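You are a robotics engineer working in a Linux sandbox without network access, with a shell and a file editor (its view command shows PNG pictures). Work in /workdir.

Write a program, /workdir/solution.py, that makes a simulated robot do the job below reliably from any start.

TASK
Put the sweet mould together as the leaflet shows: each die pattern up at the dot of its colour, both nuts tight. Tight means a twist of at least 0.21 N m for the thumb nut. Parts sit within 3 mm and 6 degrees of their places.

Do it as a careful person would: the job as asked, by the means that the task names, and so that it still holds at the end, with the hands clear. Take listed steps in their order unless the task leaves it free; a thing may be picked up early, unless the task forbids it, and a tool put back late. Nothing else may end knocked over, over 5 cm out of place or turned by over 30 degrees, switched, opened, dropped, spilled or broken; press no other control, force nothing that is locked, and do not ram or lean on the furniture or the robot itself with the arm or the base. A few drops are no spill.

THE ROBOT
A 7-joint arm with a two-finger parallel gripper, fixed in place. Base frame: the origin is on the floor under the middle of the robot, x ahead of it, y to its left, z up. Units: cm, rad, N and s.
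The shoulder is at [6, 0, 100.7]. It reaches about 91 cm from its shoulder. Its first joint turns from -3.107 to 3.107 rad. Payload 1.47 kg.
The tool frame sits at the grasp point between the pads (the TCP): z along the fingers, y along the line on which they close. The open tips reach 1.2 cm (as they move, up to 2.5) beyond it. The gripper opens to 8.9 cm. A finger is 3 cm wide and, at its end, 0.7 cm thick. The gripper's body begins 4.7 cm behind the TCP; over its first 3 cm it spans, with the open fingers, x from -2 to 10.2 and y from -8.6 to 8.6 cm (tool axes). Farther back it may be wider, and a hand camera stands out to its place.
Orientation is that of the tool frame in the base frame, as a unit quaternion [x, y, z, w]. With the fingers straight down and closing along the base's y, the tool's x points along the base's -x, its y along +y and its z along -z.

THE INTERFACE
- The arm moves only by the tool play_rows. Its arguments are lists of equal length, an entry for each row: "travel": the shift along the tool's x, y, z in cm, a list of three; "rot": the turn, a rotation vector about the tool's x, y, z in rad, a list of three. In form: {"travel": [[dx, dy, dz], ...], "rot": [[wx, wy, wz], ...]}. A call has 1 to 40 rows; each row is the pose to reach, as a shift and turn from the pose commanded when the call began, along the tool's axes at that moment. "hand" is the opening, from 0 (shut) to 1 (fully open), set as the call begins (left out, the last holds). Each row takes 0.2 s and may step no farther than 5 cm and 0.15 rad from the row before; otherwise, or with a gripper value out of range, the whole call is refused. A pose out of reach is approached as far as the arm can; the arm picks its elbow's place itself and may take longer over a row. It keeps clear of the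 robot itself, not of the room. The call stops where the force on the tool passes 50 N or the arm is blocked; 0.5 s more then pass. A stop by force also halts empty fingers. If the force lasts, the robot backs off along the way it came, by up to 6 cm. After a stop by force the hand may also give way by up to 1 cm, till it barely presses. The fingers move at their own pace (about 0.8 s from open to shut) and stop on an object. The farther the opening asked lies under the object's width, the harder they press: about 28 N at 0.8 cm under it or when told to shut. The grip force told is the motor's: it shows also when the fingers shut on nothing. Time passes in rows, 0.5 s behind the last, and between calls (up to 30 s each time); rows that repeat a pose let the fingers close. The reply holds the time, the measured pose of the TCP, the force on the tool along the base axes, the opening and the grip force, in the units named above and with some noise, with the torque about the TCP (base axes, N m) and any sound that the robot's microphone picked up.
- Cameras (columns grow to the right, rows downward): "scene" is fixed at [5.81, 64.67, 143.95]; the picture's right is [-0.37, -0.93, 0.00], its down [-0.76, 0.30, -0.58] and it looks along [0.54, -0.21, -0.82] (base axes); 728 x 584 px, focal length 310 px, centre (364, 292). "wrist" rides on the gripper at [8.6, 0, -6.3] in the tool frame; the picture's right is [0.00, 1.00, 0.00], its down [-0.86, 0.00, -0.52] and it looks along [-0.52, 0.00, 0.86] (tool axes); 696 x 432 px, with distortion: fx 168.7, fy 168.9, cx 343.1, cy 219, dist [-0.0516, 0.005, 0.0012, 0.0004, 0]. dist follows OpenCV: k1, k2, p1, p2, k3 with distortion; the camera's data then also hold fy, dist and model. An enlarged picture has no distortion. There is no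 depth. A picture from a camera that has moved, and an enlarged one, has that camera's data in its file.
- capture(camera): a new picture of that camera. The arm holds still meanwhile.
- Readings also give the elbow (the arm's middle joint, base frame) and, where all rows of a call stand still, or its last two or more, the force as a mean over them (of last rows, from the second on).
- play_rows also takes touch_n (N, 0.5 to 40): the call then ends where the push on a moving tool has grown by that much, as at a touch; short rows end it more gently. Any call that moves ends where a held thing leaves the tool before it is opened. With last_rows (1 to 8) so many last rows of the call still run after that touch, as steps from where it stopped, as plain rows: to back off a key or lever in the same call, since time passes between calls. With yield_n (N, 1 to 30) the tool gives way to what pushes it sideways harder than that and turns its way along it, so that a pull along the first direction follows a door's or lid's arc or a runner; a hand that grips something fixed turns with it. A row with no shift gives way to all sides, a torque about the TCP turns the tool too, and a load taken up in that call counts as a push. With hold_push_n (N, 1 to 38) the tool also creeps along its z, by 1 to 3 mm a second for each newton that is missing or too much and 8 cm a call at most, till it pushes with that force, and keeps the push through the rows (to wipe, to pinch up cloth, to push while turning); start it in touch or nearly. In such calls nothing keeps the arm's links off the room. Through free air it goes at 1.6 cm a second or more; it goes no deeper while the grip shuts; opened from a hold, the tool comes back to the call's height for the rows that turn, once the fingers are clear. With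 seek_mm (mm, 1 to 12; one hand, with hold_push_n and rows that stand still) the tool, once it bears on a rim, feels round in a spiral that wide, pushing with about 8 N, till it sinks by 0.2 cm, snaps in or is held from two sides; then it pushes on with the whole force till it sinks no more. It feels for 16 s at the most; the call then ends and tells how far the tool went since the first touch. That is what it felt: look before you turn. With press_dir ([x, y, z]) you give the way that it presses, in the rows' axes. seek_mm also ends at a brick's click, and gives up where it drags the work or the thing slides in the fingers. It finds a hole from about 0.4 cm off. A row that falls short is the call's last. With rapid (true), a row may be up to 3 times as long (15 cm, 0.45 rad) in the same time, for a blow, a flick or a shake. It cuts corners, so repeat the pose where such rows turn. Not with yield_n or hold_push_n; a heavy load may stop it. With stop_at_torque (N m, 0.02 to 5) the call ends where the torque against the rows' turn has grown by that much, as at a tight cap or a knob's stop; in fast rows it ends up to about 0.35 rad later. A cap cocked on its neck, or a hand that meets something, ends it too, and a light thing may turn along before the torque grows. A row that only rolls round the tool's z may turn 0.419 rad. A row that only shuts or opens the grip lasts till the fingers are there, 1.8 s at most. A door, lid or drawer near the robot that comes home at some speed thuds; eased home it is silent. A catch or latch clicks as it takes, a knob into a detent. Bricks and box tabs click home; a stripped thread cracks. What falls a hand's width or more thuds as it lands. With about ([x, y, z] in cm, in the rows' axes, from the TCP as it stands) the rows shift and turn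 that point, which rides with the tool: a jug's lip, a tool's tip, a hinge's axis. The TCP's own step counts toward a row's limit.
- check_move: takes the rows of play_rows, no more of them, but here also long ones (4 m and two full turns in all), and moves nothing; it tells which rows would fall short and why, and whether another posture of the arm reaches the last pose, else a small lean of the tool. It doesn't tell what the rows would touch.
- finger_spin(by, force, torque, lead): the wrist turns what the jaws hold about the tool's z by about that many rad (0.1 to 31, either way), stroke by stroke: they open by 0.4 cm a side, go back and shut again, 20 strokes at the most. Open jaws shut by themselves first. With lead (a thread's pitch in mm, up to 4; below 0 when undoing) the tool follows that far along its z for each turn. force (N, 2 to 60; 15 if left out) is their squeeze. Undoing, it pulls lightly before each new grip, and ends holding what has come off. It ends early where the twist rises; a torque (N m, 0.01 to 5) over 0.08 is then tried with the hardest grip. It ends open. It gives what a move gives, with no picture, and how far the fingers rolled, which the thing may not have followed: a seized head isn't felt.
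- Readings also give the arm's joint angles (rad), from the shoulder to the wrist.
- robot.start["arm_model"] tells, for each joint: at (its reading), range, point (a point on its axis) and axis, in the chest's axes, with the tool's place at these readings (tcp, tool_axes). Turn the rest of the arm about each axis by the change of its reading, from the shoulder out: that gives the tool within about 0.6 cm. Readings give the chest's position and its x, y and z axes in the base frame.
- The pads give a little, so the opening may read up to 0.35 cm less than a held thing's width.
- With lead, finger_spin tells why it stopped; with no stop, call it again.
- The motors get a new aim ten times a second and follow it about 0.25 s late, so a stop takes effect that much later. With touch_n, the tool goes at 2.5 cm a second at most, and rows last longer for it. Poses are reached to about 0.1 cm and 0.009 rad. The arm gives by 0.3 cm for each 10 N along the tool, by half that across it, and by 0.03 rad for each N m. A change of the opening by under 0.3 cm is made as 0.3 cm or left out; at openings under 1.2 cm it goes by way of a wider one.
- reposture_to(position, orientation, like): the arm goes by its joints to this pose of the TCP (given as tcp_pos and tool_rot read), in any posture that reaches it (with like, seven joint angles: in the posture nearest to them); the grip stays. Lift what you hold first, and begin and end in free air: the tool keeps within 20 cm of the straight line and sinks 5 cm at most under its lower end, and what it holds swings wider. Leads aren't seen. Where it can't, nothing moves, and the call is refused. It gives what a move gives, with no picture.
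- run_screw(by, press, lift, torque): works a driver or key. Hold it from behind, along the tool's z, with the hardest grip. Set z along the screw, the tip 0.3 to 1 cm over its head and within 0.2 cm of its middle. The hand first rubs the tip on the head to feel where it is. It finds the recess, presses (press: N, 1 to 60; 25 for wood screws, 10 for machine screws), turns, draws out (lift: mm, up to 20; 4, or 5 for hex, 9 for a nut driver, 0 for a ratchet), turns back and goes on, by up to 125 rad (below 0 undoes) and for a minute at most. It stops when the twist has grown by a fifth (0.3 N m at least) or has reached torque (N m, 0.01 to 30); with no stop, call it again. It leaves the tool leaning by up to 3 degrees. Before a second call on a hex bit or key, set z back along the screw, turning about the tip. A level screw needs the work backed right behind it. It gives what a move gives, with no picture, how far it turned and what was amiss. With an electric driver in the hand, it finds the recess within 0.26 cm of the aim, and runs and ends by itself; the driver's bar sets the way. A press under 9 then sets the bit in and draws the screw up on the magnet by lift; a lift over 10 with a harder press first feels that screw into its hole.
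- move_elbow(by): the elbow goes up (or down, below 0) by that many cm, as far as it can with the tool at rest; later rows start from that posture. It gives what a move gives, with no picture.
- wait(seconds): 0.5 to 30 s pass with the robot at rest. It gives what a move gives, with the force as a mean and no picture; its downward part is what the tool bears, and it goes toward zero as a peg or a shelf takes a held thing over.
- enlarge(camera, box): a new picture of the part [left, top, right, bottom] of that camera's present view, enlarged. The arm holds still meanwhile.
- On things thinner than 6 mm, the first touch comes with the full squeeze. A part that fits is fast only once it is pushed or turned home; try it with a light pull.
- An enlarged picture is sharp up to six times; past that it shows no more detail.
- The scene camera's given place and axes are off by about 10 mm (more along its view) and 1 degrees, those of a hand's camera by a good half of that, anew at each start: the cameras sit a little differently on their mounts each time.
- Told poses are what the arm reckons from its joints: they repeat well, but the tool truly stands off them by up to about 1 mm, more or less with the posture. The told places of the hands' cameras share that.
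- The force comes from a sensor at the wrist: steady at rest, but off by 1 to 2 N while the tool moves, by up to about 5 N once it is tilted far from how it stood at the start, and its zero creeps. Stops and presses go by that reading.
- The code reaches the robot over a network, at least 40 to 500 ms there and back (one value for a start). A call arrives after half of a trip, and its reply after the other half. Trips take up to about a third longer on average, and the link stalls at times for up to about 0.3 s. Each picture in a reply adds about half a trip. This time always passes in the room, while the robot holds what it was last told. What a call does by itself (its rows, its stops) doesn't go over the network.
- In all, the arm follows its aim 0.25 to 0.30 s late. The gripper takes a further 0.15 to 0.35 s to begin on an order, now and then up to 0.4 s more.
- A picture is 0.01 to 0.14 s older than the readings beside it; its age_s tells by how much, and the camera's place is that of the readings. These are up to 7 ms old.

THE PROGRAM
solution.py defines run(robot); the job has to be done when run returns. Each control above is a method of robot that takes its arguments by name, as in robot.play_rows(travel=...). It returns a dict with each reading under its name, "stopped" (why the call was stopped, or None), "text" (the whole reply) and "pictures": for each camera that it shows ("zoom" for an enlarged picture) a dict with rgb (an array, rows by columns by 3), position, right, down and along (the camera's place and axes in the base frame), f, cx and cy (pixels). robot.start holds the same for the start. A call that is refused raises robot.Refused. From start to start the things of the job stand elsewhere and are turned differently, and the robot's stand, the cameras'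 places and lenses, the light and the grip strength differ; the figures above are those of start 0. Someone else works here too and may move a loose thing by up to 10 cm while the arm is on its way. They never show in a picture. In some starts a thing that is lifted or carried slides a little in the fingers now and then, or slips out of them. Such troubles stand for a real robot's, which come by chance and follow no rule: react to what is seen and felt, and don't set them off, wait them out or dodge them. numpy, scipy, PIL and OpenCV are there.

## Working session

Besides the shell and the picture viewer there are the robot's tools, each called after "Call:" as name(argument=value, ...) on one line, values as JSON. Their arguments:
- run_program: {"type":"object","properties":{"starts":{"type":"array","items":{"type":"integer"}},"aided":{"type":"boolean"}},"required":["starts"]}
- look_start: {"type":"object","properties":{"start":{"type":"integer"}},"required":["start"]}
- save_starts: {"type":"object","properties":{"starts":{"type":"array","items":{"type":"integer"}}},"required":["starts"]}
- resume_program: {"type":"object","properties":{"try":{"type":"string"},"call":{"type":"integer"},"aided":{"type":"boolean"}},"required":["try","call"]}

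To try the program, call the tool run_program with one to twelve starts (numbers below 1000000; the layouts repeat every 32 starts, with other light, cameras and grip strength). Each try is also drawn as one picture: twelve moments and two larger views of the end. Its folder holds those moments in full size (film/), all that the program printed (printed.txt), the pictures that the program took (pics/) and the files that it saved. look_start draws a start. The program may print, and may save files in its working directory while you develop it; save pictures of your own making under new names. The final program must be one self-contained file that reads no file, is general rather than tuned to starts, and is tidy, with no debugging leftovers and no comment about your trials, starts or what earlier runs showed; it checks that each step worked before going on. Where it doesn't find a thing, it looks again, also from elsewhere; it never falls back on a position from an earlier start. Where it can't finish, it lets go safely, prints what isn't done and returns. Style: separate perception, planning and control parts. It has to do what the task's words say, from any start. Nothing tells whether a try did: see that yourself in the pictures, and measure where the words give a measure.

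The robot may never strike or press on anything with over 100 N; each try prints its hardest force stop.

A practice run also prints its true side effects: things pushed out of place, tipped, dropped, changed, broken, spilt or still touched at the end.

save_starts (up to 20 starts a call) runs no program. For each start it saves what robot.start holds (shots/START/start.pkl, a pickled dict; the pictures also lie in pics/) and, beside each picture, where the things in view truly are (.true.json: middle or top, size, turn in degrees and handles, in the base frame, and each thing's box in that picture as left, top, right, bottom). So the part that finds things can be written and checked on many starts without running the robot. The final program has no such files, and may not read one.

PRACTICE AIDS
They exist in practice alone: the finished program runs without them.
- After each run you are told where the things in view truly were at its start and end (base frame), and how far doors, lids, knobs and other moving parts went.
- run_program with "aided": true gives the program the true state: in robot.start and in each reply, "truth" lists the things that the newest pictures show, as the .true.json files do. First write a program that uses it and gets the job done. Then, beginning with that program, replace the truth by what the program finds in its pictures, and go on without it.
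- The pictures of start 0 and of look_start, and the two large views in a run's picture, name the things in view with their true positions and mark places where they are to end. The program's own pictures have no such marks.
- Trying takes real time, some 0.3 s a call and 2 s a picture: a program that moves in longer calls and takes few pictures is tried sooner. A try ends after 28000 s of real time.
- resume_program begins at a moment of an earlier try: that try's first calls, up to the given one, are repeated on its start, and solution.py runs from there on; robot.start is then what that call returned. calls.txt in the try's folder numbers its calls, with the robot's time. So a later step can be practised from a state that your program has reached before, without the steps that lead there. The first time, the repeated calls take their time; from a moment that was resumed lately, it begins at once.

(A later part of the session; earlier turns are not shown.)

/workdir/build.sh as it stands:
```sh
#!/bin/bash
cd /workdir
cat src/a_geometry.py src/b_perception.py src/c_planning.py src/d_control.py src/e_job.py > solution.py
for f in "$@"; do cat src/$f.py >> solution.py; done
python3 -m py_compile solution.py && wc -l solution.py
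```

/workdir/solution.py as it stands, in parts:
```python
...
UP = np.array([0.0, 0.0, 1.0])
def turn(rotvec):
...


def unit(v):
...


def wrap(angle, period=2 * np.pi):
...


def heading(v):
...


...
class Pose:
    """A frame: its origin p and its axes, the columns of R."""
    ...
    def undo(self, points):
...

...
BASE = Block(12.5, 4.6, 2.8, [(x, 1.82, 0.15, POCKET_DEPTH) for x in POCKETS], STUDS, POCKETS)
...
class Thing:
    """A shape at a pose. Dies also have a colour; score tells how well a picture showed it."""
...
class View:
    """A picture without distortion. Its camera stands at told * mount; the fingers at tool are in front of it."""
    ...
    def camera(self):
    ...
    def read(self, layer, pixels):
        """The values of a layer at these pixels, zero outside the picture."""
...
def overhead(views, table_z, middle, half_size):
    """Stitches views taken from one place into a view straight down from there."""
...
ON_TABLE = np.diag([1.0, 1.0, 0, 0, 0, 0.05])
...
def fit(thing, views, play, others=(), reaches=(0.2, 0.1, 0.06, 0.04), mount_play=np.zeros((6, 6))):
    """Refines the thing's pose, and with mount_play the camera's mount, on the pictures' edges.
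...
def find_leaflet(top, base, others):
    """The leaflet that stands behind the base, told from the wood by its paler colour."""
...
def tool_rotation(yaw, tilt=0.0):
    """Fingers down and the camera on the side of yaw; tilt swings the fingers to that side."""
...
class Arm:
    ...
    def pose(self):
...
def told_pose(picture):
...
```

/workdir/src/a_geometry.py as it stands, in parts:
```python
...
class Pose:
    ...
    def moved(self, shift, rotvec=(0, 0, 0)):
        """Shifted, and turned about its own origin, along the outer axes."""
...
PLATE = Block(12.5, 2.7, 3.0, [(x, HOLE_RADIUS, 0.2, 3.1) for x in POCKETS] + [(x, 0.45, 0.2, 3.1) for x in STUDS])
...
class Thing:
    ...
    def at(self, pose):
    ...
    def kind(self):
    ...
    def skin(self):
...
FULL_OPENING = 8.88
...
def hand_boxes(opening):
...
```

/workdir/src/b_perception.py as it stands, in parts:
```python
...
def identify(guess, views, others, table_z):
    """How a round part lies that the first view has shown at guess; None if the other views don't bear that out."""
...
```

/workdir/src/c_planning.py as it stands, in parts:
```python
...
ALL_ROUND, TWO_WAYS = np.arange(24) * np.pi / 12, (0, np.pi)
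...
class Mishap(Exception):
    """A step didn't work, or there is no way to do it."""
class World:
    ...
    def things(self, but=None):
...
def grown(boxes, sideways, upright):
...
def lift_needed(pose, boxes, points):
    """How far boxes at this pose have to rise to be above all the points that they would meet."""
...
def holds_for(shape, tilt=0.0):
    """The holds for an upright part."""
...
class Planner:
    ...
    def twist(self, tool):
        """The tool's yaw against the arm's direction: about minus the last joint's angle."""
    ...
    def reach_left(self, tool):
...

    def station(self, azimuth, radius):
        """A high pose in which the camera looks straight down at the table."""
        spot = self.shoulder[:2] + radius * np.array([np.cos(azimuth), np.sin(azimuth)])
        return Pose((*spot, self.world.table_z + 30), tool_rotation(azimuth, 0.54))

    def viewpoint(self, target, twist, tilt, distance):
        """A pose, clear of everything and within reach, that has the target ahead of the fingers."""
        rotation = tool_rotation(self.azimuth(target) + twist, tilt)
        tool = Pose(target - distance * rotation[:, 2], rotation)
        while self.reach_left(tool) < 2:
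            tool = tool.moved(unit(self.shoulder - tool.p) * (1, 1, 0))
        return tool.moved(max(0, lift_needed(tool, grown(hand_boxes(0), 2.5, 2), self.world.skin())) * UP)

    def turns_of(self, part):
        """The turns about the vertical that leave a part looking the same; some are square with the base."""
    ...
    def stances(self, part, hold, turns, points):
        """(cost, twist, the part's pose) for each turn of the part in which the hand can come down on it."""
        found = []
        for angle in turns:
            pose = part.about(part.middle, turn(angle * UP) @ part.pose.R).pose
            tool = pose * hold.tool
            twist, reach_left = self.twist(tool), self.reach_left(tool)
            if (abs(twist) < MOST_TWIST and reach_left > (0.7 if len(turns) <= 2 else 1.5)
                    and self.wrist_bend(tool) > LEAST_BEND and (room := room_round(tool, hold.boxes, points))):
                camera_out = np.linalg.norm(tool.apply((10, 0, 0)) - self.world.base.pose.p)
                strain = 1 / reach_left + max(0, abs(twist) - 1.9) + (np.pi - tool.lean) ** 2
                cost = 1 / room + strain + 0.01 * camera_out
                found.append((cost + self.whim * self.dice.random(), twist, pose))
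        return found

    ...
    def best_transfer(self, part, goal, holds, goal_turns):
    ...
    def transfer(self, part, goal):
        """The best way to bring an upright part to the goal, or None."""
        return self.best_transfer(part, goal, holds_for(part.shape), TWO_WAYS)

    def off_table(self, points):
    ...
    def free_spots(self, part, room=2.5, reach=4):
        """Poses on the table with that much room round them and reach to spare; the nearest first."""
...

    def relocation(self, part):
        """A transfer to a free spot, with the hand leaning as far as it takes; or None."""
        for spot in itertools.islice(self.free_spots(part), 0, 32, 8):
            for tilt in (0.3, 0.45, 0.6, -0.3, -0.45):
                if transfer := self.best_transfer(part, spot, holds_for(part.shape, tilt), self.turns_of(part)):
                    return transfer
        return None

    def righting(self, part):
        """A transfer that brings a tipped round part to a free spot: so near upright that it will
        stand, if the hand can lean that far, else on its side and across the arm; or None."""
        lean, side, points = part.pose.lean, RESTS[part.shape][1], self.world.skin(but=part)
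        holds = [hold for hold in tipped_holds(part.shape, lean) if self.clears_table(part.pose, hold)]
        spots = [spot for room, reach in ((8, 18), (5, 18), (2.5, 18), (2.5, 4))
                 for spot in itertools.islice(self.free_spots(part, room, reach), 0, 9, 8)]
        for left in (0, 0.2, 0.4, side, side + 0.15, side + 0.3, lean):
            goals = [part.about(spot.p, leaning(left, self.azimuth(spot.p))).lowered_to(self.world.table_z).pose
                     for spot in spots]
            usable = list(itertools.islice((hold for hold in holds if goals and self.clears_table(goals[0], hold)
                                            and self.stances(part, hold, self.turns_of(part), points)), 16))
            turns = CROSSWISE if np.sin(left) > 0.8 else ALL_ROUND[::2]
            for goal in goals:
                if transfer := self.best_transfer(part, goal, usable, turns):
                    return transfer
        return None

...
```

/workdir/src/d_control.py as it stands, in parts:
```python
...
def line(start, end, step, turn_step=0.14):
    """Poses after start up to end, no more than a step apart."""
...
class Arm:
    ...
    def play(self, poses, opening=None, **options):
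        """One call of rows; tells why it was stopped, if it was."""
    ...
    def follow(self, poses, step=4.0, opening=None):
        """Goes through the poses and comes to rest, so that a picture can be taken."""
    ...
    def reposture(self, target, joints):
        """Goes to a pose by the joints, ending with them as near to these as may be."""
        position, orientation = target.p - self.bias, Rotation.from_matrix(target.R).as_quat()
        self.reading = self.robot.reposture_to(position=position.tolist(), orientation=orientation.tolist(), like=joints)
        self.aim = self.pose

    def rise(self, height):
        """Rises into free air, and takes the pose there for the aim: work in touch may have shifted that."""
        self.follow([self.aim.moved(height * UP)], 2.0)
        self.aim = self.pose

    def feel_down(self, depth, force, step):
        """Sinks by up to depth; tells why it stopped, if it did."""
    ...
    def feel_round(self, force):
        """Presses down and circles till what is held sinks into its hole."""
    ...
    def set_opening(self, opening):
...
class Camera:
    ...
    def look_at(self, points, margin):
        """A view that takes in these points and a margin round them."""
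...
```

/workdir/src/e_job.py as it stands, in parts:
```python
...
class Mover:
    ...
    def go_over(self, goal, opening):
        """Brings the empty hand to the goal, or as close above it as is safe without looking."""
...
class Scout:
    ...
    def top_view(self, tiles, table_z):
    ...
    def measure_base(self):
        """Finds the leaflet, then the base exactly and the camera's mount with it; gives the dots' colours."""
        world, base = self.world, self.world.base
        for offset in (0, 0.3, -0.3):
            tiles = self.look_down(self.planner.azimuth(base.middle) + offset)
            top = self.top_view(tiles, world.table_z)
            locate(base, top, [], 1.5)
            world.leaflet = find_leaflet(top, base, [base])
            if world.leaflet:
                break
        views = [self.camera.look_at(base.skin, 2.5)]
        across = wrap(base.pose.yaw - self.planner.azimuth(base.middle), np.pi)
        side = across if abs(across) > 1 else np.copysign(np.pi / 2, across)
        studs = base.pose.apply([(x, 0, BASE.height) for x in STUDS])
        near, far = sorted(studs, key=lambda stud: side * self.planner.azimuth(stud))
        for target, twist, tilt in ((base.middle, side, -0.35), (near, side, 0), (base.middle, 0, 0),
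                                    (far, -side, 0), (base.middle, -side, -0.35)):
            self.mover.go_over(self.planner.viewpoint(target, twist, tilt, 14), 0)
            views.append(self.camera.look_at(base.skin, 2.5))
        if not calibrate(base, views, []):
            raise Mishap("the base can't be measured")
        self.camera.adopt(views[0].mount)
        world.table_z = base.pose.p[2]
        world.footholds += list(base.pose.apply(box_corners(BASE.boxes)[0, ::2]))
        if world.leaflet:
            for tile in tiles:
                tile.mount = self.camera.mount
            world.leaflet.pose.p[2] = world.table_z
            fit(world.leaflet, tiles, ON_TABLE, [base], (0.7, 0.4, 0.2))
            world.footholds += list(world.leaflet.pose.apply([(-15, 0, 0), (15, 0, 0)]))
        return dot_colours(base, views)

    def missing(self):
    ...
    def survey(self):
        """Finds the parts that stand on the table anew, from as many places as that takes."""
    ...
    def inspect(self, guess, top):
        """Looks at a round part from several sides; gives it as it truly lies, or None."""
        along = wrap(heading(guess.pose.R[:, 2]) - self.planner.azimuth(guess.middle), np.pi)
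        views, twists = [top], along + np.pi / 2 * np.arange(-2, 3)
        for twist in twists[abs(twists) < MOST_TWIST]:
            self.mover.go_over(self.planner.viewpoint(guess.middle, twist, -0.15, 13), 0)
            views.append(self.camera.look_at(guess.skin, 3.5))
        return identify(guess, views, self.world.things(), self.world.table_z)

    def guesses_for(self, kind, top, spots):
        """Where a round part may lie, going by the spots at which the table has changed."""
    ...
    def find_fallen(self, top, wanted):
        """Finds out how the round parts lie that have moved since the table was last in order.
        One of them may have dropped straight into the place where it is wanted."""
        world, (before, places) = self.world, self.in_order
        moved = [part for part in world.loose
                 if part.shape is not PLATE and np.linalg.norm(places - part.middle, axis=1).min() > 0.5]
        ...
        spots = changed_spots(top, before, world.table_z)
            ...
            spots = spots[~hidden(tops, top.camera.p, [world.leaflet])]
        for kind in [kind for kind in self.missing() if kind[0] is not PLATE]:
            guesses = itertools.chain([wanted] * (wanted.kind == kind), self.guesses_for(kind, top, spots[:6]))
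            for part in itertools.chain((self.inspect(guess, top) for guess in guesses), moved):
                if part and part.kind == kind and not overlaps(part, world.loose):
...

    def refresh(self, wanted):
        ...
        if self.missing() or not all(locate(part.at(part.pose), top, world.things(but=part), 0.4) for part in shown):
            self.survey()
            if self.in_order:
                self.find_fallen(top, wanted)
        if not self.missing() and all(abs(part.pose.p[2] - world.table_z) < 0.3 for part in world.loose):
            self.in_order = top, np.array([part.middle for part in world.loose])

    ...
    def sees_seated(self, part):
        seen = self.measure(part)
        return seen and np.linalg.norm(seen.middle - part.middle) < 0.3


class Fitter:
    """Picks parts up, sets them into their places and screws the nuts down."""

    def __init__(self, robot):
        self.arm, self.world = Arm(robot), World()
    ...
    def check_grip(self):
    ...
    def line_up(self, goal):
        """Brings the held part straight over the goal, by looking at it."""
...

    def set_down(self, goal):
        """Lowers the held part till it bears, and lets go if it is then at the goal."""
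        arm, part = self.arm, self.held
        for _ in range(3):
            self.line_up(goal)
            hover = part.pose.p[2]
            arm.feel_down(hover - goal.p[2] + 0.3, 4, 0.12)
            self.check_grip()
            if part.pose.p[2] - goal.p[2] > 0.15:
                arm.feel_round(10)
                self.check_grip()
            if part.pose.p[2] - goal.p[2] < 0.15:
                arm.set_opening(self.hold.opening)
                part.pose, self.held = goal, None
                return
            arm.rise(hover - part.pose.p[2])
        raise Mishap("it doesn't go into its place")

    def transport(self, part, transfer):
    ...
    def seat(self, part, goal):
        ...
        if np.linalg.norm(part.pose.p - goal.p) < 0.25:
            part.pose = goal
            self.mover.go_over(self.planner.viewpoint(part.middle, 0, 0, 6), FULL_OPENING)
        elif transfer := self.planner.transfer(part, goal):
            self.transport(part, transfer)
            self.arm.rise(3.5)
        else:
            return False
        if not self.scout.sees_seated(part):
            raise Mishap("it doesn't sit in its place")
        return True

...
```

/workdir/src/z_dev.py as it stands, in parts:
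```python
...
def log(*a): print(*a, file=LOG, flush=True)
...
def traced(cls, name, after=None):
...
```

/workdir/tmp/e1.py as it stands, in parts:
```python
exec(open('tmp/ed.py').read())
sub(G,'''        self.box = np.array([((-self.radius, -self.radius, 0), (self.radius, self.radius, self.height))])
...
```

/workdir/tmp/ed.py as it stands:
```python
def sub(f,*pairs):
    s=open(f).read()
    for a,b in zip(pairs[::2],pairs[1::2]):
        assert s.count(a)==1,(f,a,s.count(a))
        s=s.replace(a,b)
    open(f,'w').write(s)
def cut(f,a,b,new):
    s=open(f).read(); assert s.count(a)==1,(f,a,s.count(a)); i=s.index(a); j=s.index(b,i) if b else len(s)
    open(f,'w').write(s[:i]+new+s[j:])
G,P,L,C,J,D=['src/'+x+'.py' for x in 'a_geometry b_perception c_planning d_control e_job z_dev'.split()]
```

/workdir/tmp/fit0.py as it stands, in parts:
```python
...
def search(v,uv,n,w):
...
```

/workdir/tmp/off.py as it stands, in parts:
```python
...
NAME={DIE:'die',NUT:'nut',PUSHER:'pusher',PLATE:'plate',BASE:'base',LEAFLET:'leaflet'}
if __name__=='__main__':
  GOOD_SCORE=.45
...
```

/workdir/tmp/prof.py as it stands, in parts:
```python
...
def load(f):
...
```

View /workdir/runs/032_start142/film.png

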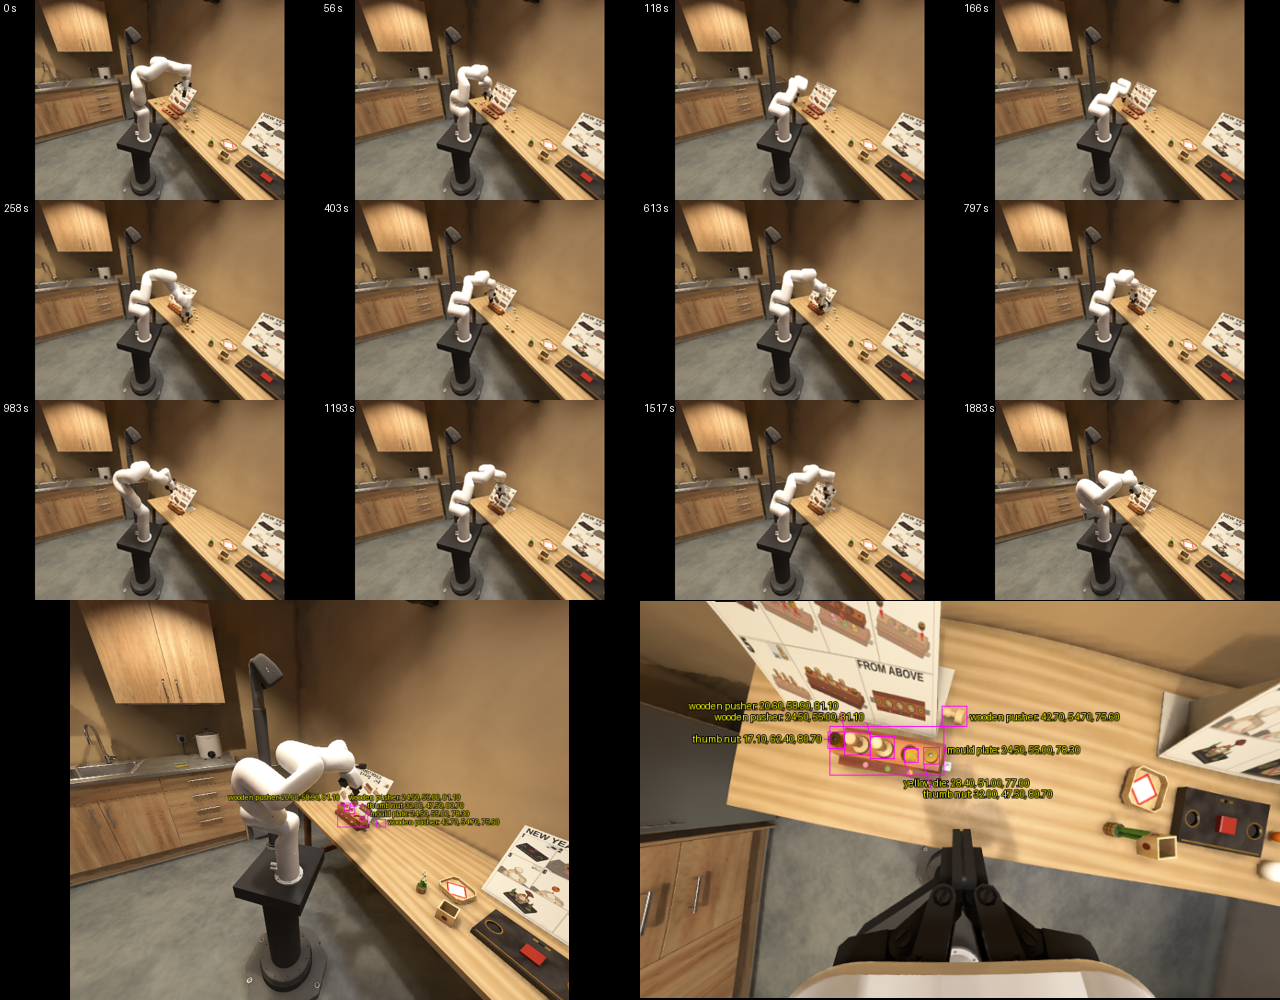

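```bash
cd /workdir && cat > tmp/leaf.py <<'E'
import re,glob,json,numpy as np,sys
T={}
for s in range(16):
    for f in glob.glob(f'shots/{s}/**/*.true.json',recursive=True):
        d=json.load(open(f)); d=d if isinstance(d,list) else d.get('things',d)
        for t in d:
            if 'leaflet' in t['name']: T.setdefault(s,{})[t['name']+str(t.get('centre'))]=t
for s in sorted(T):
    print(s,[(t['name'],t['centre'],t.get('size'),t.get('yaw')) for t in T[s].values()])
for f in sorted(sum([glob.glob(f'runs/{r}_start*/log.txt') for r in sys.argv[1:]],[]),key=lambda f:int(re.search(r'start(\d+)',f)[1])%32):
    s=int(re.search(r'start(\d+)',f)[1])
    for l in open(f):
        if 'measure_base cpu' in l:
            print(s%32,f.split('/')[1],l[l.rindex('(array'):].strip() if '(array' in l else None)
E
python3 tmp/leaf.py 027 028 032 | cut -c1-260
```

```text
1 [('mould leaflet', [57.9, 59.8, 87.3], [42.0, 19.3, 26.5], -45.0)]
3 [('mould leaflet', [50.9, 66.1, 87.3], [42.0, 19.3, 26.5], -49.0)]
14 [('mould leaflet', [29.2, 74.8, 87.3], [42.0, 19.3, 26.5], -49.0)]
15 [('mould leaflet', [48.1, 51.9, 87.3], [42.0, 19.3, 26.5], -34.0)]
0 028_start64 (array([47.604, 62.96 , 74.01 ]), 0.872255560090173))
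1 027_start33 (array([52.187, 53.406, 73.947]), 0.9201656717557835))
1 032_start1 (array([51.215, 53.082, 73.988]), 0.9000625791036498))
2 028_start34 (array([74.627, 11.105, 73.938]), 0.8975645244693364))
2 032_start130 (array([75.358, 11.613, 73.887]), 0.840735164447594))
3 027_start67 (array([43.816, 59.966, 73.992]), 0.9503160677638862))
3 027_start35 (array([43.729, 60.674, 73.943]), 0.8829319796996289))
3 032_start131 (array([43.759, 60.019, 73.959]), 0.9298652338772878))
4 028_start36 (array([45.386, 63.567, 74.025]), 0.8368703337834232))
4 032_start132 (array([45.334, 63.583, 73.968]), 0.8326076891228957))
5 028_start69 (array([50.71 , 58.057, 74.008]), 0.7916070040765734))
6 028_start38 (array([70.201,  9.073, 74.01 ]), 0.8737966573882874))
6 032_start134 (array([69.957,  9.241, 74.019]), 0.8551292669009808))
7 027_start39 (array([59.152, 43.813, 73.941]), 0.9046140351527345))
7 028_start39 (array([59.064, 43.872, 74.028]), 0.8950997017575821))
7 032_start135 (array([59.153, 43.628, 73.932]), 0.9221578193944543))
8 028_start40 (array([48.552, 62.659, 73.896]), 0.8301465953076002))
9 028_start73 (array([55.311, 53.947, 73.797]), 0.7295633813196823))
10 027_start42 (array([42.803, 61.312, 74.032]), 0.9376858329845431))
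10 032_start138 (array([42.132, 61.903, 73.946]), 0.9252532778535484))
11 032_start139 (array([39.412, 56.681, 74.04 ]), 0.8247821077435579))
12 028_start44 (array([79.005, 14.857, 74.015]), 0.8985879038844832))
12 032_start140 (array([79.07 , 15.021, 73.979]), 0.9213599714354311))
13 028_start45 (array([56.342, 54.075, 73.967]), 0.910508919994807))
14 027_start46 (array([21.869, 68.551, 73.867]), 0.9096250025819954))
14 027_start78 (array([22.254, 68.628, 73.947]), 0.9194182593974751))
14 032_start142 (array([22.049, 68.714, 73.985]), 0.9002915348941898))
14 032_start110 (array([21.916, 69.911, 74.01 ]), 0.8922511198847486))
15 027_start47 (array([42.807, 44.064, 73.959]), 0.7962123059139551))
15 032_start143 (array([43.655, 43.605, 73.99 ]), 0.7173157993442858))
```

```bash
cd /workdir && ls runs/032_start110/pics | head -30; head -20 runs/032_start110/calls.txt; head -30 runs/032_start110/log.txt | cut -c1-420; cat runs/032_start110/pics/$(ls runs/032_start110/pics | grep json | sed -n 5p) | head -c 900; ls tmp | head -80
```

```text
000_scene.json
000_scene.png
000_wrist.json
000_wrist.png
004_zoom.json
004_zoom.png
005_zoom.json
005_zoom.png
006_zoom.json
006_zoom.png
007_zoom.json
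007_zoom.png
010_zoom.json
010_zoom.png
011_zoom.json
011_zoom.png
012_zoom.json
012_zoom.png
013_zoom.json
013_zoom.png
014_zoom.json
014_zoom.png
017_zoom.json
017_zoom.png
019_zoom.json
019_zoom.png
022_zoom.json
022_zoom.png
024_zoom.json
024_zoom.png
1 3.3 s play_rows
2 6.7 s play_rows
3 7.0 s enlarge
4 7.4 s enlarge
5 7.8 s enlarge
6 8.2 s enlarge
7 14.0 s play_rows
8 14.3 s enlarge
9 14.7 s enlarge
10 15.1 s enlarge
11 15.5 s enlarge
12 17.4 s enlarge
13 22.0 s play_rows
14 22.3 s enlarge
15 25.1 s play_rows
16 25.3 s enlarge
17 28.3 s play_rows
18 28.6 s enlarge
19 31.6 s play_rows
20 31.9 s enlarge
find_base t 0.0
route t 0.0
  route cpu 0.0 None
  find_base cpu 1.9 (array([25.064, 55.146, 74.752]), 0.8344154421442957)
measure_base t 6.7
route t 6.7
  route cpu 0.0 None
  see d001_measure_base_base.jpg OK 0.85 [24.88  55.638 76.152] lean 0.000 
route t 14.0
  route cpu 0.0 None
route t 22.0
  route cpu 0.0 None
route t 25.1
  route cpu 0.0 None
route t 28.3
  route cpu 0.0 None
route t 31.6
  route cpu 0.0 None
  see d002_calibrate_base.jpg OK 0.92 [24.478 55.126 75.41 ] lean 0.000 
  see d003_calibrate_base.jpg OK 0.89 [24.478 55.126 75.41 ] lean 0.000 
  see d004_calibrate_base.jpg OK 0.91 [24.478 55.126 75.41 ] lean 0.000 
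  see d005_calibrate_base.jpg OK 0.92 [24.478 55.126 75.41 ] lean 0.000 
  see d006_calibrate_base.jpg OK 0.91 [24.478 55.126 75.41 ] lean 0.000 
  see d007_calibrate_base.jpg OK 0.87 [24.478 55.126 75.41 ] lean 0.000 
  measure_base cpu 3.9 (('pink', 'green', 'yellow'), array([24.478, 55.126, 74.01 ]), np.float64(-0.7860218397613874), array([-0.31 , -0.084,  0.62 ]), array([-0.019,  0.002,  0.002]), array([ 8.621,  0.007, -6.329]), (array([21.916, 69.911, 74.01 ]), 0.8922511198847486))
install t 36.3 die[20.592 59.017 77.01 ]
route t 36.3
  route cpu 0.0 None
survey t 43.3
route t 43.3
{"position": [49.17, 23.45, 113.99], "right": [0.4779, -0.8785, -0.0031], "down": [-0.8785, -0.4779, 0.0022], "along": [-0.0035, 0.0016, -1.0], "f": 390.5, "cx": 42.6, "cy": 448.0, "age_s": 0.044}a.png
b.png
ch.py
dr.sh
e1.py
e2.py
e3.py
e4.py
ed.py
fit0.py
fit1.py
hue.py
id.py
idall.py
lay.py
leaf.py
lib0.py
m.jpg
m0.png
m1.png
m2.jpg
m2.png
m3.png
mont.py
mount.py
mt.py
nv.py
off.py
ol.py
ortho.py
par1.pkl
prof.py
routes.py
rt.py
slides.py
sm.sh
t.py
t1.py
top_0_0.png
top_0_1.png
top_0_2.png
top_10_0.png
top_10_1.png
top_10_2.png
top_12_0.png
top_12_1.png
top_12_2.png
top_13_0.png
top_13_1.png
top_13_2.png
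top_14_0.png
top_14_1.png
top_14_2.png
top_1_0.png
top_1_1.png
top_1_2.png
top_2_0.png
top_2_1.png
top_2_2.png
top_3_0.png
top_3_1.png
top_3_2.png
top_4_0.png
top_4_1.png
top_4_2.png
top_5_0.png
top_5_1.png
top_5_2.png
top_6_0.png
top_6_1.png
top_6_2.png
top_7_0.png
top_7_1.png
top_7_2.png
top_8_0.png
top_8_1.png
top_8_2.png
```

```bash
cd /workdir && ./build.sh >/dev/null && cp solution.py tmp/sol_clean.py && cat > tmp/leaf2.py <<'E'
import re,glob,json,numpy as np,sys,cv2
sys.path.insert(0,'/workdir')
from solution import *
import solution as S
np.set_printoptions(precision=2,suppress=True)
TR={1:(57.9,59.8,-45),3:(50.9,66.1,-49),14:(29.2,74.8,-49),15:(48.1,51.9,-34)}
def load(d):
    L=open(d+'/log.txt').read()
    l=[x for x in L.split('\n') if 'measure_base cpu' in x][0]
    arrs=[np.array([float(v) for v in a.split(',')]) for a in re.findall(r'array\(\[([^\]]*)\]\)',l)]
    yaw=float(re.search(r'float64\(([^)]*)\)',l)[1])
    base=Thing(BASE,Pose(arrs[0],turn(yaw*UP))); mount=Pose(arrs[1],turn(arrs[2])); old=arrs[4]
    fs=sorted(glob.glob(d+'/pics/*_zoom.json')); J=[json.load(open(f)) for f in fs]
    k=next(i for i in range(4,len(J),4) if np.linalg.norm(np.subtract(J[i+1]['position'],J[i]['position']))>1)
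    tiles=[]
    for f,j in list(zip(fs,J))[k-4:k]:
        rgb=cv2.imread(f.replace('.json','.png'))[:,:,::-1]; told=told_pose(j)
        az=heading(told.p-(6,0,0)); R=tool_rotation(az,0.54)
        tiles.append(View(rgb,told,mount,j['f'],(j['cx']-.5,j['cy']-.5),Pose(told.p-R@(8.6,0,-6.3),R),0))
    return base,tiles,old
if __name__=='__main__':
  for d in sorted(sum([glob.glob(f'runs/{r}_start*') for r in sys.argv[1:]],[]),key=lambda f:int(re.search(r'start(\d+)',f)[1])%32):
    s=int(re.search(r'start(\d+)',d)[1])%32
    try: base,tiles,old=load(d)
    except Exception as e: print(d,e); continue
    eye=tiles[0].camera.p; z=base.pose.p[2]
    top=overhead(tiles,z,eye+6*unit((eye-(6,0,0))*(1,1,0)),56)
    lf=find_leaflet(top,base,[base])
    if lf is None: print(s,d,'NONE'); continue
    p1=lf.pose.p.copy(); sc=lf.score
    fit(lf,tiles,ON_TABLE,[base],(0.3,0.15))
    ref=lf.pose
    if s in TR:
        x,y,a=TR[s]; R=turn(np.radians(a)*UP); ref=Pose(np.array([x,y,z])-9.65*R[:,1],R)
    print(s,d[5:],'old',ref.undo(old)[:2],'new',ref.undo(p1)[:2],ref.undo(lf.pose.p)[:2],'%.2f'%sc,lf.pose.p[:2],'%.1f'%np.degrees(lf.pose.yaw),'in base',base.pose.undo(lf.pose.p)[:2], '%.1f'%np.degrees(wrap(lf.pose.yaw-base.pose.yaw)))
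E
python3 tmp/leaf2.py 025 026 027 028 031 032
```

```text
0 025_start32 old [-0.27 -0.41] new [-0.03  0.01] [0. 0.] 0.91 [48.26 63.11] -44.4 in base [-4.01 12.45] 0.7
0 026_start32 old [-0.28 -0.45] new [-0.03 -0.  ] [0. 0.] 0.90 [48.28 63.14] -44.4 in base [-4.   12.49] 0.7
0 028_start64 old [-0.32 -0.45] new [-0.03 -0.  ] [0. 0.] 0.91 [48.15 63.06] -44.3 in base [-3.97 12.48] 0.7
0 031_start96 old [-0.01 -0.01] new [-0.01 -0.  ] [0. 0.] 0.88 [48.28 63.02] -44.3 in base [-3.98 12.5 ] 0.7
1 027_start33 old [0.48 1.09] new [-0.02  0.31] [-0.02  0.29] 0.92 [51.26 53.2 ] -45.0 in base [ 0.18 17.63] -0.0
1 031_start97 old [0.71 1.06] new [0.18 0.3 ] [0.18 0.3 ] 0.86 [51.41 53.06] -44.9 in base [ 0.18 17.71] 0.2
1 032_start1 old [0.02 0.17] new [0.01 0.18] [0.02 0.18] 0.92 [51.22 53.09] -44.9 in base [ 0.15 17.66] 0.1
2 028_start34 old [0.01 0.02] new [0.   0.01] [0. 0.] 0.91 [74.61 11.11] -75.6 in base [10.45 13.58] 14.5
2 031_start98 old [0.84 0.  ] new [-0.01  0.01] [0. 0.] 0.89 [74.9  11.05] -75.4 in base [10.43 13.64] 14.5
2 032_start130 old [-0.19  0.78] new [-0.01  0.01] [0. 0.] 0.90 [74.65 11.23] -75.5 in base [10.48 13.61] 14.4
3 025_start35 old [-0.54  0.31] new [0.23 0.32] [0.23 0.31] 0.91 [44.  59.8] -48.8 in base [ 5.11 17.19] -3.7
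3 026_start35 old [-0.5   0.31] new [0.23 0.33] [0.23 0.32] 0.90 [44.01 59.8 ] -48.8 in base [ 5.12 17.2 ] -3.7
3 027_start67 old [-0.02  0.28] new [0.01 0.3 ] [-0.02  0.26] 0.90 [43.8  59.96] -48.8 in base [ 5.13 17.15] -3.7
3 027_start35 old [-0.61  0.68] new [0.24 0.32] [0.21 0.3 ] 0.92 [43.99 59.81] -48.9 in base [ 5.09 17.2 ] -3.7
3 032_start131 old [-0.1   0.27] new [-0.1   0.27] [-0.1   0.26] 0.92 [43.75 60.02] -48.7 in base [ 5.14 17.15] -3.7
4 028_start36 old [ 0.01 -0.01] new [ 0.03 -0.  ] [0. 0.] 0.90 [45.38 63.58] -45.1 in base [ 3.56 15.91] -0.1
4 031_start100 old [0.52 0.88] new [ 0.04 -0.  ] [0. 0.] 0.92 [45.46 63.57] -45.2 in base [ 3.54 15.91] -0.1
4 032_start132 old [-0.01 -0.02] new [0.04 0.  ] [0. 0.] 0.88 [45.35 63.59] -45.1 in base [ 3.57 15.91] -0.1
5 025_start37 old [-0.01  0.  ] new [-0.02  0.  ] [0. 0.] 0.94 [50.63 58.  ] -36.5 in base [ 1.29 15.7 ] 8.5
5 028_start69 old [ 0.01 -0.01] new [0.01 0.  ] [0. 0.] 0.87 [50.71 58.07] -36.4 in base [ 1.25 15.74] 8.6
5 031_start101 old [-0.01  0.01] new [-0.  0.] [0. 0.] 0.93 [50.58 57.94] -36.4 in base [ 1.28 15.68] 8.5
6 025_start38 old [-0.03 -0.02] new [-0.01  0.01] [0. 0.] 0.87 [70.24  9.07] -91.8 in base [ 2.3  18.87] -1.7
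6 028_start38 old [-0.02  0.  ] new [-0.01  0.01] [0. 0.] 0.90 [70.2   9.05] -91.8 in base [ 2.28 18.83] -1.7
6 032_start134 old [ 0.01 -0.01] new [-0.03  0.01] [0. 0.] 0.88 [69.97  9.25] -91.7 in base [ 2.3  18.83] -1.7
7 027_start39 old [-0.02 -0.02] new [0.01 0.  ] [0. 0.] 0.86 [59.18 43.82] -41.3 in base [ 7.39 16.55] 3.7
7 028_start39 old [ 0.01 -0.01] new [-0.    0.01] [0. 0.] 0.89 [59.07 43.88] -41.2 in base [ 7.32 16.51] 3.7
7 032_start135 old [ 0.03 -0.02] new [0.01 0.  ] [0. 0.] 0.91 [59.14 43.66] -41.5 in base [ 7.29 16.5 ] 3.7
8 028_start40 old [-0.03 -0.  ] new [-0.  0.] [0. 0.] 0.91 [48.58 62.64] -44.6 in base [-3.55 17.38] 0.5
8 031_start104 old [-0.82  0.03] new [ 0.   -0.01] [0. 0.] 0.87 [48.61 62.82] -44.5 in base [-3.5  17.43] 0.5
9 025_start41 old [ 0.01 -0.03] new [ 0.01 -0.  ] [0. 0.] 0.91 [55.54 54.19] -47.5 in base [ 7.38 16.39] -2.5
9 028_start73 old [-0.02  0.01] new [0.01 0.01] [0. 0.] 0.93 [55.32 53.93] -47.6 in base [ 7.41 16.31] -2.4
10 027_start42 old [-0.02 -0.03] new [0.02 0.01] [0. 0.] 0.89 [42.83 61.32] -49.1 in base [-6.49 17.34] -4.2
10 032_start138 old [-0.93 -0.  ] new [-0.01  0.01] [0. 0.] 0.93 [42.74 61.2 ] -49.2 in base [-6.55 17.27] -4.2
11 025_start43 old [-0.01  0.01] new [0.   0.02] [0. 0.] 0.89 [39.28 56.66] -49.8 in base [-5.77 16.75] -4.8
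11 031_start107 old [0.39 0.37] new [-0.01  0.  ] [0. 0.] 0.88 [39.29 56.74] -49.9 in base [-5.8  16.82] -4.9
11 032_start139 old [-0.04  0.01] new [-0.04  0.  ] [0. 0.] 0.89 [39.43 56.65] -49.8 in base [-5.79 16.77] -4.8
12 025_start44 old [-0.01  0.01] new [0.04 0.01] [0. 0.] 0.88 [78.98 14.85] -94.3 in base [ 1.6 17.8] -4.4
12 028_start44 old [-0.01  0.01] new [ 0.01 -0.  ] [0. 0.] 0.87 [79.   14.85] -94.3 in base [ 1.59 17.81] -4.3
12 032_start140 old [ 0.02 -0.  ] new [0.01 0.  ] [0. 0.] 0.89 [79.08 15.04] -94.3 in base [ 1.55 17.81] -4.3
13 028_start45 old [0.01 0.  ] new [0. 0.] [0. 0.] 0.91 [56.33 54.08] -51.6 in base [ 3.14 16.91] -6.6
13 031_start109 old [0.52 0.86] new [0.01 0.01] [0. 0.] 0.89 [56.45 53.97] -51.6 in base [ 3.09 16.92] -6.6
14 025_start46 old [-0.03  0.06] new [-0.03  0.07] [-0.05  0.05] 0.88 [21.93 68.54] -48.5 in base [-11.4    7.93] -3.9
14 026_start46 old [-0.04  0.02] new [-0.07  0.04] [-0.04  0.03] 0.91 [21.91 68.52] -48.7 in base [-11.38   7.87] -3.8
14 027_start46 old [-0.09  0.02] new [-0.07  0.04] [-0.09  0.02] 0.91 [21.88 68.55] -48.8 in base [-11.41   7.89] -3.8
14 027_start78 old [0.1  0.36] new [-0.12  0.01] [-0.1  0. ] 0.90 [21.85 68.55] -48.9 in base [-11.42   7.88] -3.8
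14 032_start142 old [-0.1   0.26] new [-0.11  0.26] [-0.11  0.26] 0.88 [22.04 68.72] -48.9 in base [-11.4    7.91] -3.9
14 032_start110 old [-1.09  0.95] new [-0.16  0.29] [-0.17  0.28] 0.87 [22.02 68.78] -48.9 in base [-11.4    7.91] -3.9
15 027_start47 old [-0.01  0.19] new [0.07 0.18] [-0.02  0.18] 0.83 [42.78 44.06] -34.1 in base [ 0.53 10.13] 10.7
15 032_start143 old [0.95 0.29] new [0.05 0.31] [-0.03  0.3 ] 0.84 [42.85 44.16] -34.2 in base [ 0.56 10.17] 10.8
```

```bash
cd /workdir && cp -r src tmp/src_032 && cat > tmp/e5.py <<'E'
exec(open('tmp/ed.py').read())
sub(J,'''        if world.leaflet:
            for tile in tiles:
                tile.mount = self.camera.mount
            world.leaflet.pose.p[2] = world.table_z
            fit(world.leaflet, tiles, ON_TABLE, [base], (0.7, 0.4, 0.2))
            world.footholds''','''        for tile in tiles:
            tile.mount = self.camera.mount
        world.leaflet = find_leaflet(self.top_view(tiles, world.table_z), base, [base]) or world.leaflet
        if world.leaflet:
            world.footholds''',
'''            self.mover.go_over(self.planner.viewpoint(guess.middle, twist, -0.15, 13), 0)
            views.append(self.camera.look_at(guess.skin, 3.5))
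        return identify(guess, views, self.world.things(), self.world.table_z)
''','''            with suppress(Mishap):
                self.mover.go_over(self.planner.viewpoint(guess.middle, twist, -0.15, 13), 0)
                views.append(self.camera.look_at(guess.skin, 3.5))
        return identify(guess, views, self.world.things(), self.world.table_z) if views[1:] else None
''',
'''        for kind in [kind for kind in self.missing() if kind[0] is not PLATE]:
            guesses = itertools.chain([wanted] * (wanted.kind == kind), self.guesses_for(kind, top, spots[:6]))
''','''        for kind in [kind for kind in self.missing() if kind[0] is not PLATE]:
            guesses = itertools.chain([wanted] * (wanted.kind == kind), self.guesses_for(kind, top, spots[:6]))
''',
'''            self.survey()
            if self.in_order:
''','''            self.survey()
            if wanted.shape is PLATE and wanted.kind in self.missing() and self.goes_to_see(wanted):
                world.loose.append(wanted.at(wanted.pose))
            if self.in_order:
''',
'''        return seen and np.linalg.norm(seen.middle - part.middle) < 0.3
''','''        return seen and np.linalg.norm(seen.middle - part.middle) < 0.3

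    def goes_to_see(self, part):
        """Whether a part that the hand hasn't just put there sits at its pose."""
        self.mover.go_over(self.planner.viewpoint(part.middle, 0, 0, 8), FULL_OPENING)
        return self.sees_seated(part)
''',
'''            part.pose = goal
            self.mover.go_over(self.planner.viewpoint(part.middle, 0, 0, 6), FULL_OPENING)
        elif transfer := self.planner.transfer(part, goal):
            self.transport(part, transfer)
            self.arm.rise(3.5)
        else:
            return False
        if not self.scout.sees_seated(part):
''','''            part.pose = goal
            seated = self.scout.goes_to_see(part)
        elif transfer := self.planner.transfer(part, goal):
            self.transport(part, transfer)
            self.arm.rise(3.5)
            seated = self.scout.sees_seated(part)
        else:
            return False
        if not seated:
''',
'''    def set_down(self, goal):
        """Lowers the held part till it bears, and lets go if it is then at the goal."""
        arm, part = self.arm, self.held
        for _ in range(3):
            self.line_up(goal)
            hover = part.pose.p[2]
            arm.feel_down(hover - goal.p[2] + 0.3, 4, 0.12)
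            self.check_grip()
            if part.pose.p[2] - goal.p[2] > 0.15:
                arm.feel_round(10)
                self.check_grip()
            if part.pose.p[2] - goal.p[2] < 0.15:
                arm.set_opening(self.hold.opening)
                part.pose, self.held = goal, None
                return
            arm.rise(hover - part.pose.p[2])
''','''    def height_over(self, goal):
        self.check_grip()
        return self.held.pose.p[2] - goal.p[2]

    def set_down(self, goal):
        """Lowers the held part till it bears, and lets go if it is then at the goal.
        A part that rubs in its hole is pushed on; one that stands on the rim is felt into it."""
        arm, part = self.arm, self.held
        for _ in range(3):
            self.line_up(goal)
            hover = self.height_over(goal)
            arm.feel_down(hover + 0.3, 4, 0.12)
            if 0.15 < self.height_over(goal) < 0.6:
                arm.feel_down(self.height_over(goal) + 0.3, 8, 0.07)
            if self.height_over(goal) > 0.15:
                arm.feel_round(10)
            if self.height_over(goal) < 0.15:
                arm.set_opening(self.hold.opening)
                part.pose, self.held = goal, None
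                return
            arm.rise(hover - self.height_over(goal))
''')
sub(C,'''        self.follow([self.aim.moved(height * UP)], 2.0)
        self.aim = self.pose
''','''        rows = line(self.aim, self.aim.moved(height * UP), 2.0)
        if stop := self.play(rows + 3 * rows[-1:]):
            raise Mishap(f"the arm was stopped: {stop}")
        self.aim = self.pose
''',
'''        position, orientation = target.p - self.bias, Rotation.from_matrix(target.R).as_quat()
        self.reading = self.robot.reposture_to(position=position.tolist(), orientation=orientation.tolist(), like=joints)
''','''        position, orientation = (target.p - self.bias).tolist(), Rotation.from_matrix(target.R).as_quat().tolist()
        self.reading = self.robot.reposture_to(position=position, orientation=orientation, like=joints)
''')
sub(L,'''        tool = Pose(target - distance * rotation[:, 2], rotation)
        while self.reach_left(tool) < 2:
            tool = tool.moved(unit(self.shoulder - tool.p) * (1, 1, 0))
        return tool.moved(max(0, lift_needed(tool, grown(hand_boxes(0), 2.5, 2), self.world.skin())) * UP)
''','''        tool = Pose(target - distance * rotation[:, 2], rotation)
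        while self.reach_left(tool) < 2 or self.climb(tool, grown(hand_boxes(0), 1, 2)):
            tool = tool.moved(unit(self.shoulder - tool.p) * (1, 1, 0))
        return tool.moved(max(0, lift_needed(tool, grown(hand_boxes(0), 2.5, 2), self.world.skin())) * UP)
''',
'''    def station(self, azimuth, radius):''','''    def climb(self, tool, boxes):
        """How far the leaflet would force a route up that begins or ends at this pose."""
        leaflet = self.world.leaflet
        return max(0, lift_needed(tool, grown(boxes, 1.6, 0), leaflet.skin)) if leaflet else 0

    def station(self, azimuth, radius):''',
'''                cost = 1 / room + strain + 0.01 * camera_out
''','''                cost = 1 / room + strain + 0.01 * camera_out + self.climb(tool, hold.boxes)
''',
'''        """The best way to bring an upright part to the goal, or None."""
        return self.best_transfer(part, goal, holds_for(part.shape), TWO_WAYS)
''','''        """The best way to bring an upright part to the goal; None if there is none, or if it starts with a climb."""
        best = self.best_transfer(part, goal, holds_for(part.shape), TWO_WAYS)
        return best if best and self.climb(part.pose * best.grasp, best.hold.boxes) < 3 else None
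''',
'''    def relocation(self, part):
        """A transfer to a free spot, with the hand leaning as far as it takes; or None."""
        for spot in itertools.islice(self.free_spots(part), 0, 32, 8):
            for tilt in (0.3, 0.45, 0.6, -0.3, -0.45):
                if transfer := self.best_transfer(part, spot, holds_for(part.shape, tilt), self.turns_of(part)):
                    return transfer
        return None
''','''    def good_spots(self, part):
        """A few free spots, those with most room first."""
        return [spot for room, reach in ((8, 18), (5, 18), (2.5, 18), (2.5, 4))
                for spot in itertools.islice(self.free_spots(part, room, reach), 0, 9, 8)]

    def relocation(self, part):
        """A transfer to a free spot, with the hand leaning as far as it takes; or None."""
        holds = [hold for tilt in (0, 0.3, 0.45, 0.6, -0.3, -0.45) for hold in holds_for(part.shape, tilt)]
        transfers = (self.best_transfer(part, spot, holds, self.turns_of(part)) for spot in self.good_spots(part))
        return next(filter(None, transfers), None)
''',
'''        spots = [spot for room, reach in ((8, 18), (5, 18), (2.5, 18), (2.5, 4))
                 for spot in itertools.islice(self.free_spots(part, room, reach), 0, 9, 8)]
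''','''        spots = self.good_spots(part)
''')
open(D,'a').write('''traced(Planner, 'relocation', lambda s, r, part: r and 'to %s w %.1f open %.1f toollean %.2f twists %.2f %.2f climb %.1f' % (r.goal.p, r.hold.width, r.hold.opening, np.pi - (part.pose * r.grasp).lean, s.twist(part.pose * r.grasp), s.twist(r.goal * r.grasp), s.climb(part.pose * r.grasp, r.hold.boxes)))
''')
E
python3 tmp/e5.py && ./build.sh z_dev && cat tmp/routes.py tmp/rt.py | head -80
```

```text
1862 solution.py
exec(open('tmp/ol.py').read())
import json
ims=[]
for f in sys.argv[1:]:
    d=pickle.load(open(f,'rb')); o=[mkT(t) for t in d['others']]
    w=World(); w.table_z=d['z']; w.base=o[0]; w.leaflet=o[1]; w.loose=o[2:]
    w.footholds=list(w.base.pose.apply(box_corners(BASE.boxes)[0,::2]))+list(w.leaflet.pose.apply([(-15,0,0),(15,0,0)]))+[p.pose.p for p in w.loose]
    p=Planner(w,np.array([6,0,100.7])); im=np.full((330,520,3),255,np.uint8); B=w.base.pose
    px=lambda q:(int(160+8*B.undo(q)[0]),int(180-8*B.undo(q)[1]))
    w.fitted=[Thing(NUT,B*Pose((x,0,5.8))) for x in STUDS]; w.loose=[t for t in w.loose if t.shape is not NUT]
    for q in w.skin(): cv2.circle(im,px(q),1,(150,150,150),-1)
    for x in POCKETS:
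        goal=B*Pose((x,0,4.4)); part=min([t for t in w.loose if t.shape is PUSHER],key=lambda t:np.linalg.norm(t.pose.p-goal.p))
        t=p.transfer(part,goal)
        if not t: continue
        st=part.pose*t.grasp; t0=time.time(); r=p.route(st,p.twist(st),t.goal*t.grasp,2.4,part)
        cv2.putText(im,'%.1f'%(max(q.p[2] for q in r)-st.p[2]),(int(140+9*x),20),0,.5,(0,0,0))
        for q in r: cv2.circle(im,px(q.p),3,(0,0,255) if q.p[2]-st.p[2]>2 else (0,160,0),-1)
        part.pose=goal; w.loose.remove(part); w.fitted.append(part)
    ims.append(im)
cv2.imwrite('tmp/m.jpg',np.vstack([np.hstack(ims[k:k+2]) for k in range(0,len(ims),2)]))
import os; os.environ['OMP_NUM_THREADS']='1'
exec(open('tmp/ol.py').read())
from multiprocessing import Pool
def one(f):
    d=pickle.load(open(f,'rb')); views=[mkV(v) for v in d['views']]; g=mkT(d['guess']); o=[mkT(t) for t in d['others']]
    r=identify(g,views,o,d['z']); e,tilt=tr(r or g,d['truth'])
    s='%s %s true %d err %.1f '%(f[5:].replace('_identify.pkl','').replace('_start','s'),NM[g.shape][-6:],tilt,np.linalg.norm(e))
    if not r: return s+'NO'
    w=World(); w.table_z=d['z']; w.base=o[0]; w.leaflet=o[1]; w.loose=o[2:]+[r]
    w.footholds=list(w.base.pose.apply(box_corners(BASE.boxes)[0,::2]))+list(w.leaflet.pose.apply([(-15,0,0),(15,0,0)]))+[p.pose.p for p in w.loose]
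    p=Planner(w,np.array([6,0,100.7]))
    for k in range(3):
        t0=time.time()
        if r.pose.lean<.01: t=p.transfer(r,w.base.pose*Pose((10.5,0,6.55))); s+='| upright %s'%bool(t); break
        t=p.righting(r)
        if not t: s+='| None %.0fs'%(time.time()-t0); break
        s+='| %.0fs %.2f->%.2f w %.1f tool %.2f %.2f at %s cost %.1f '%(time.time()-t0,r.pose.lean,t.goal.lean,t.hold.width,np.pi-(r.pose*t.grasp).lean,np.pi-(t.goal*t.grasp).lean,str(w.base.pose.undo(t.goal.p)[:2])+' r %.0f dir %.2f'%(np.linalg.norm((t.goal.p-p.shoulder)[:2]),wrap(heading(t.goal.R[:,2])-p.azimuth(t.goal.p))),t.hold.cost)
        lean=min(RESTS[r.shape],key=lambda x:abs(x-t.goal.lean)); q=r.about(r.at(t.goal).middle,leaning(lean,heading(t.goal.R[:,2]))); r.pose=q.pose.moved((w.table_z-q.skin[:,2].min())*UP)
    return s
with Pool(os.cpu_count()) as p:
    for l in p.imap(one,sys.argv[1:]): print(l,flush=True)
```

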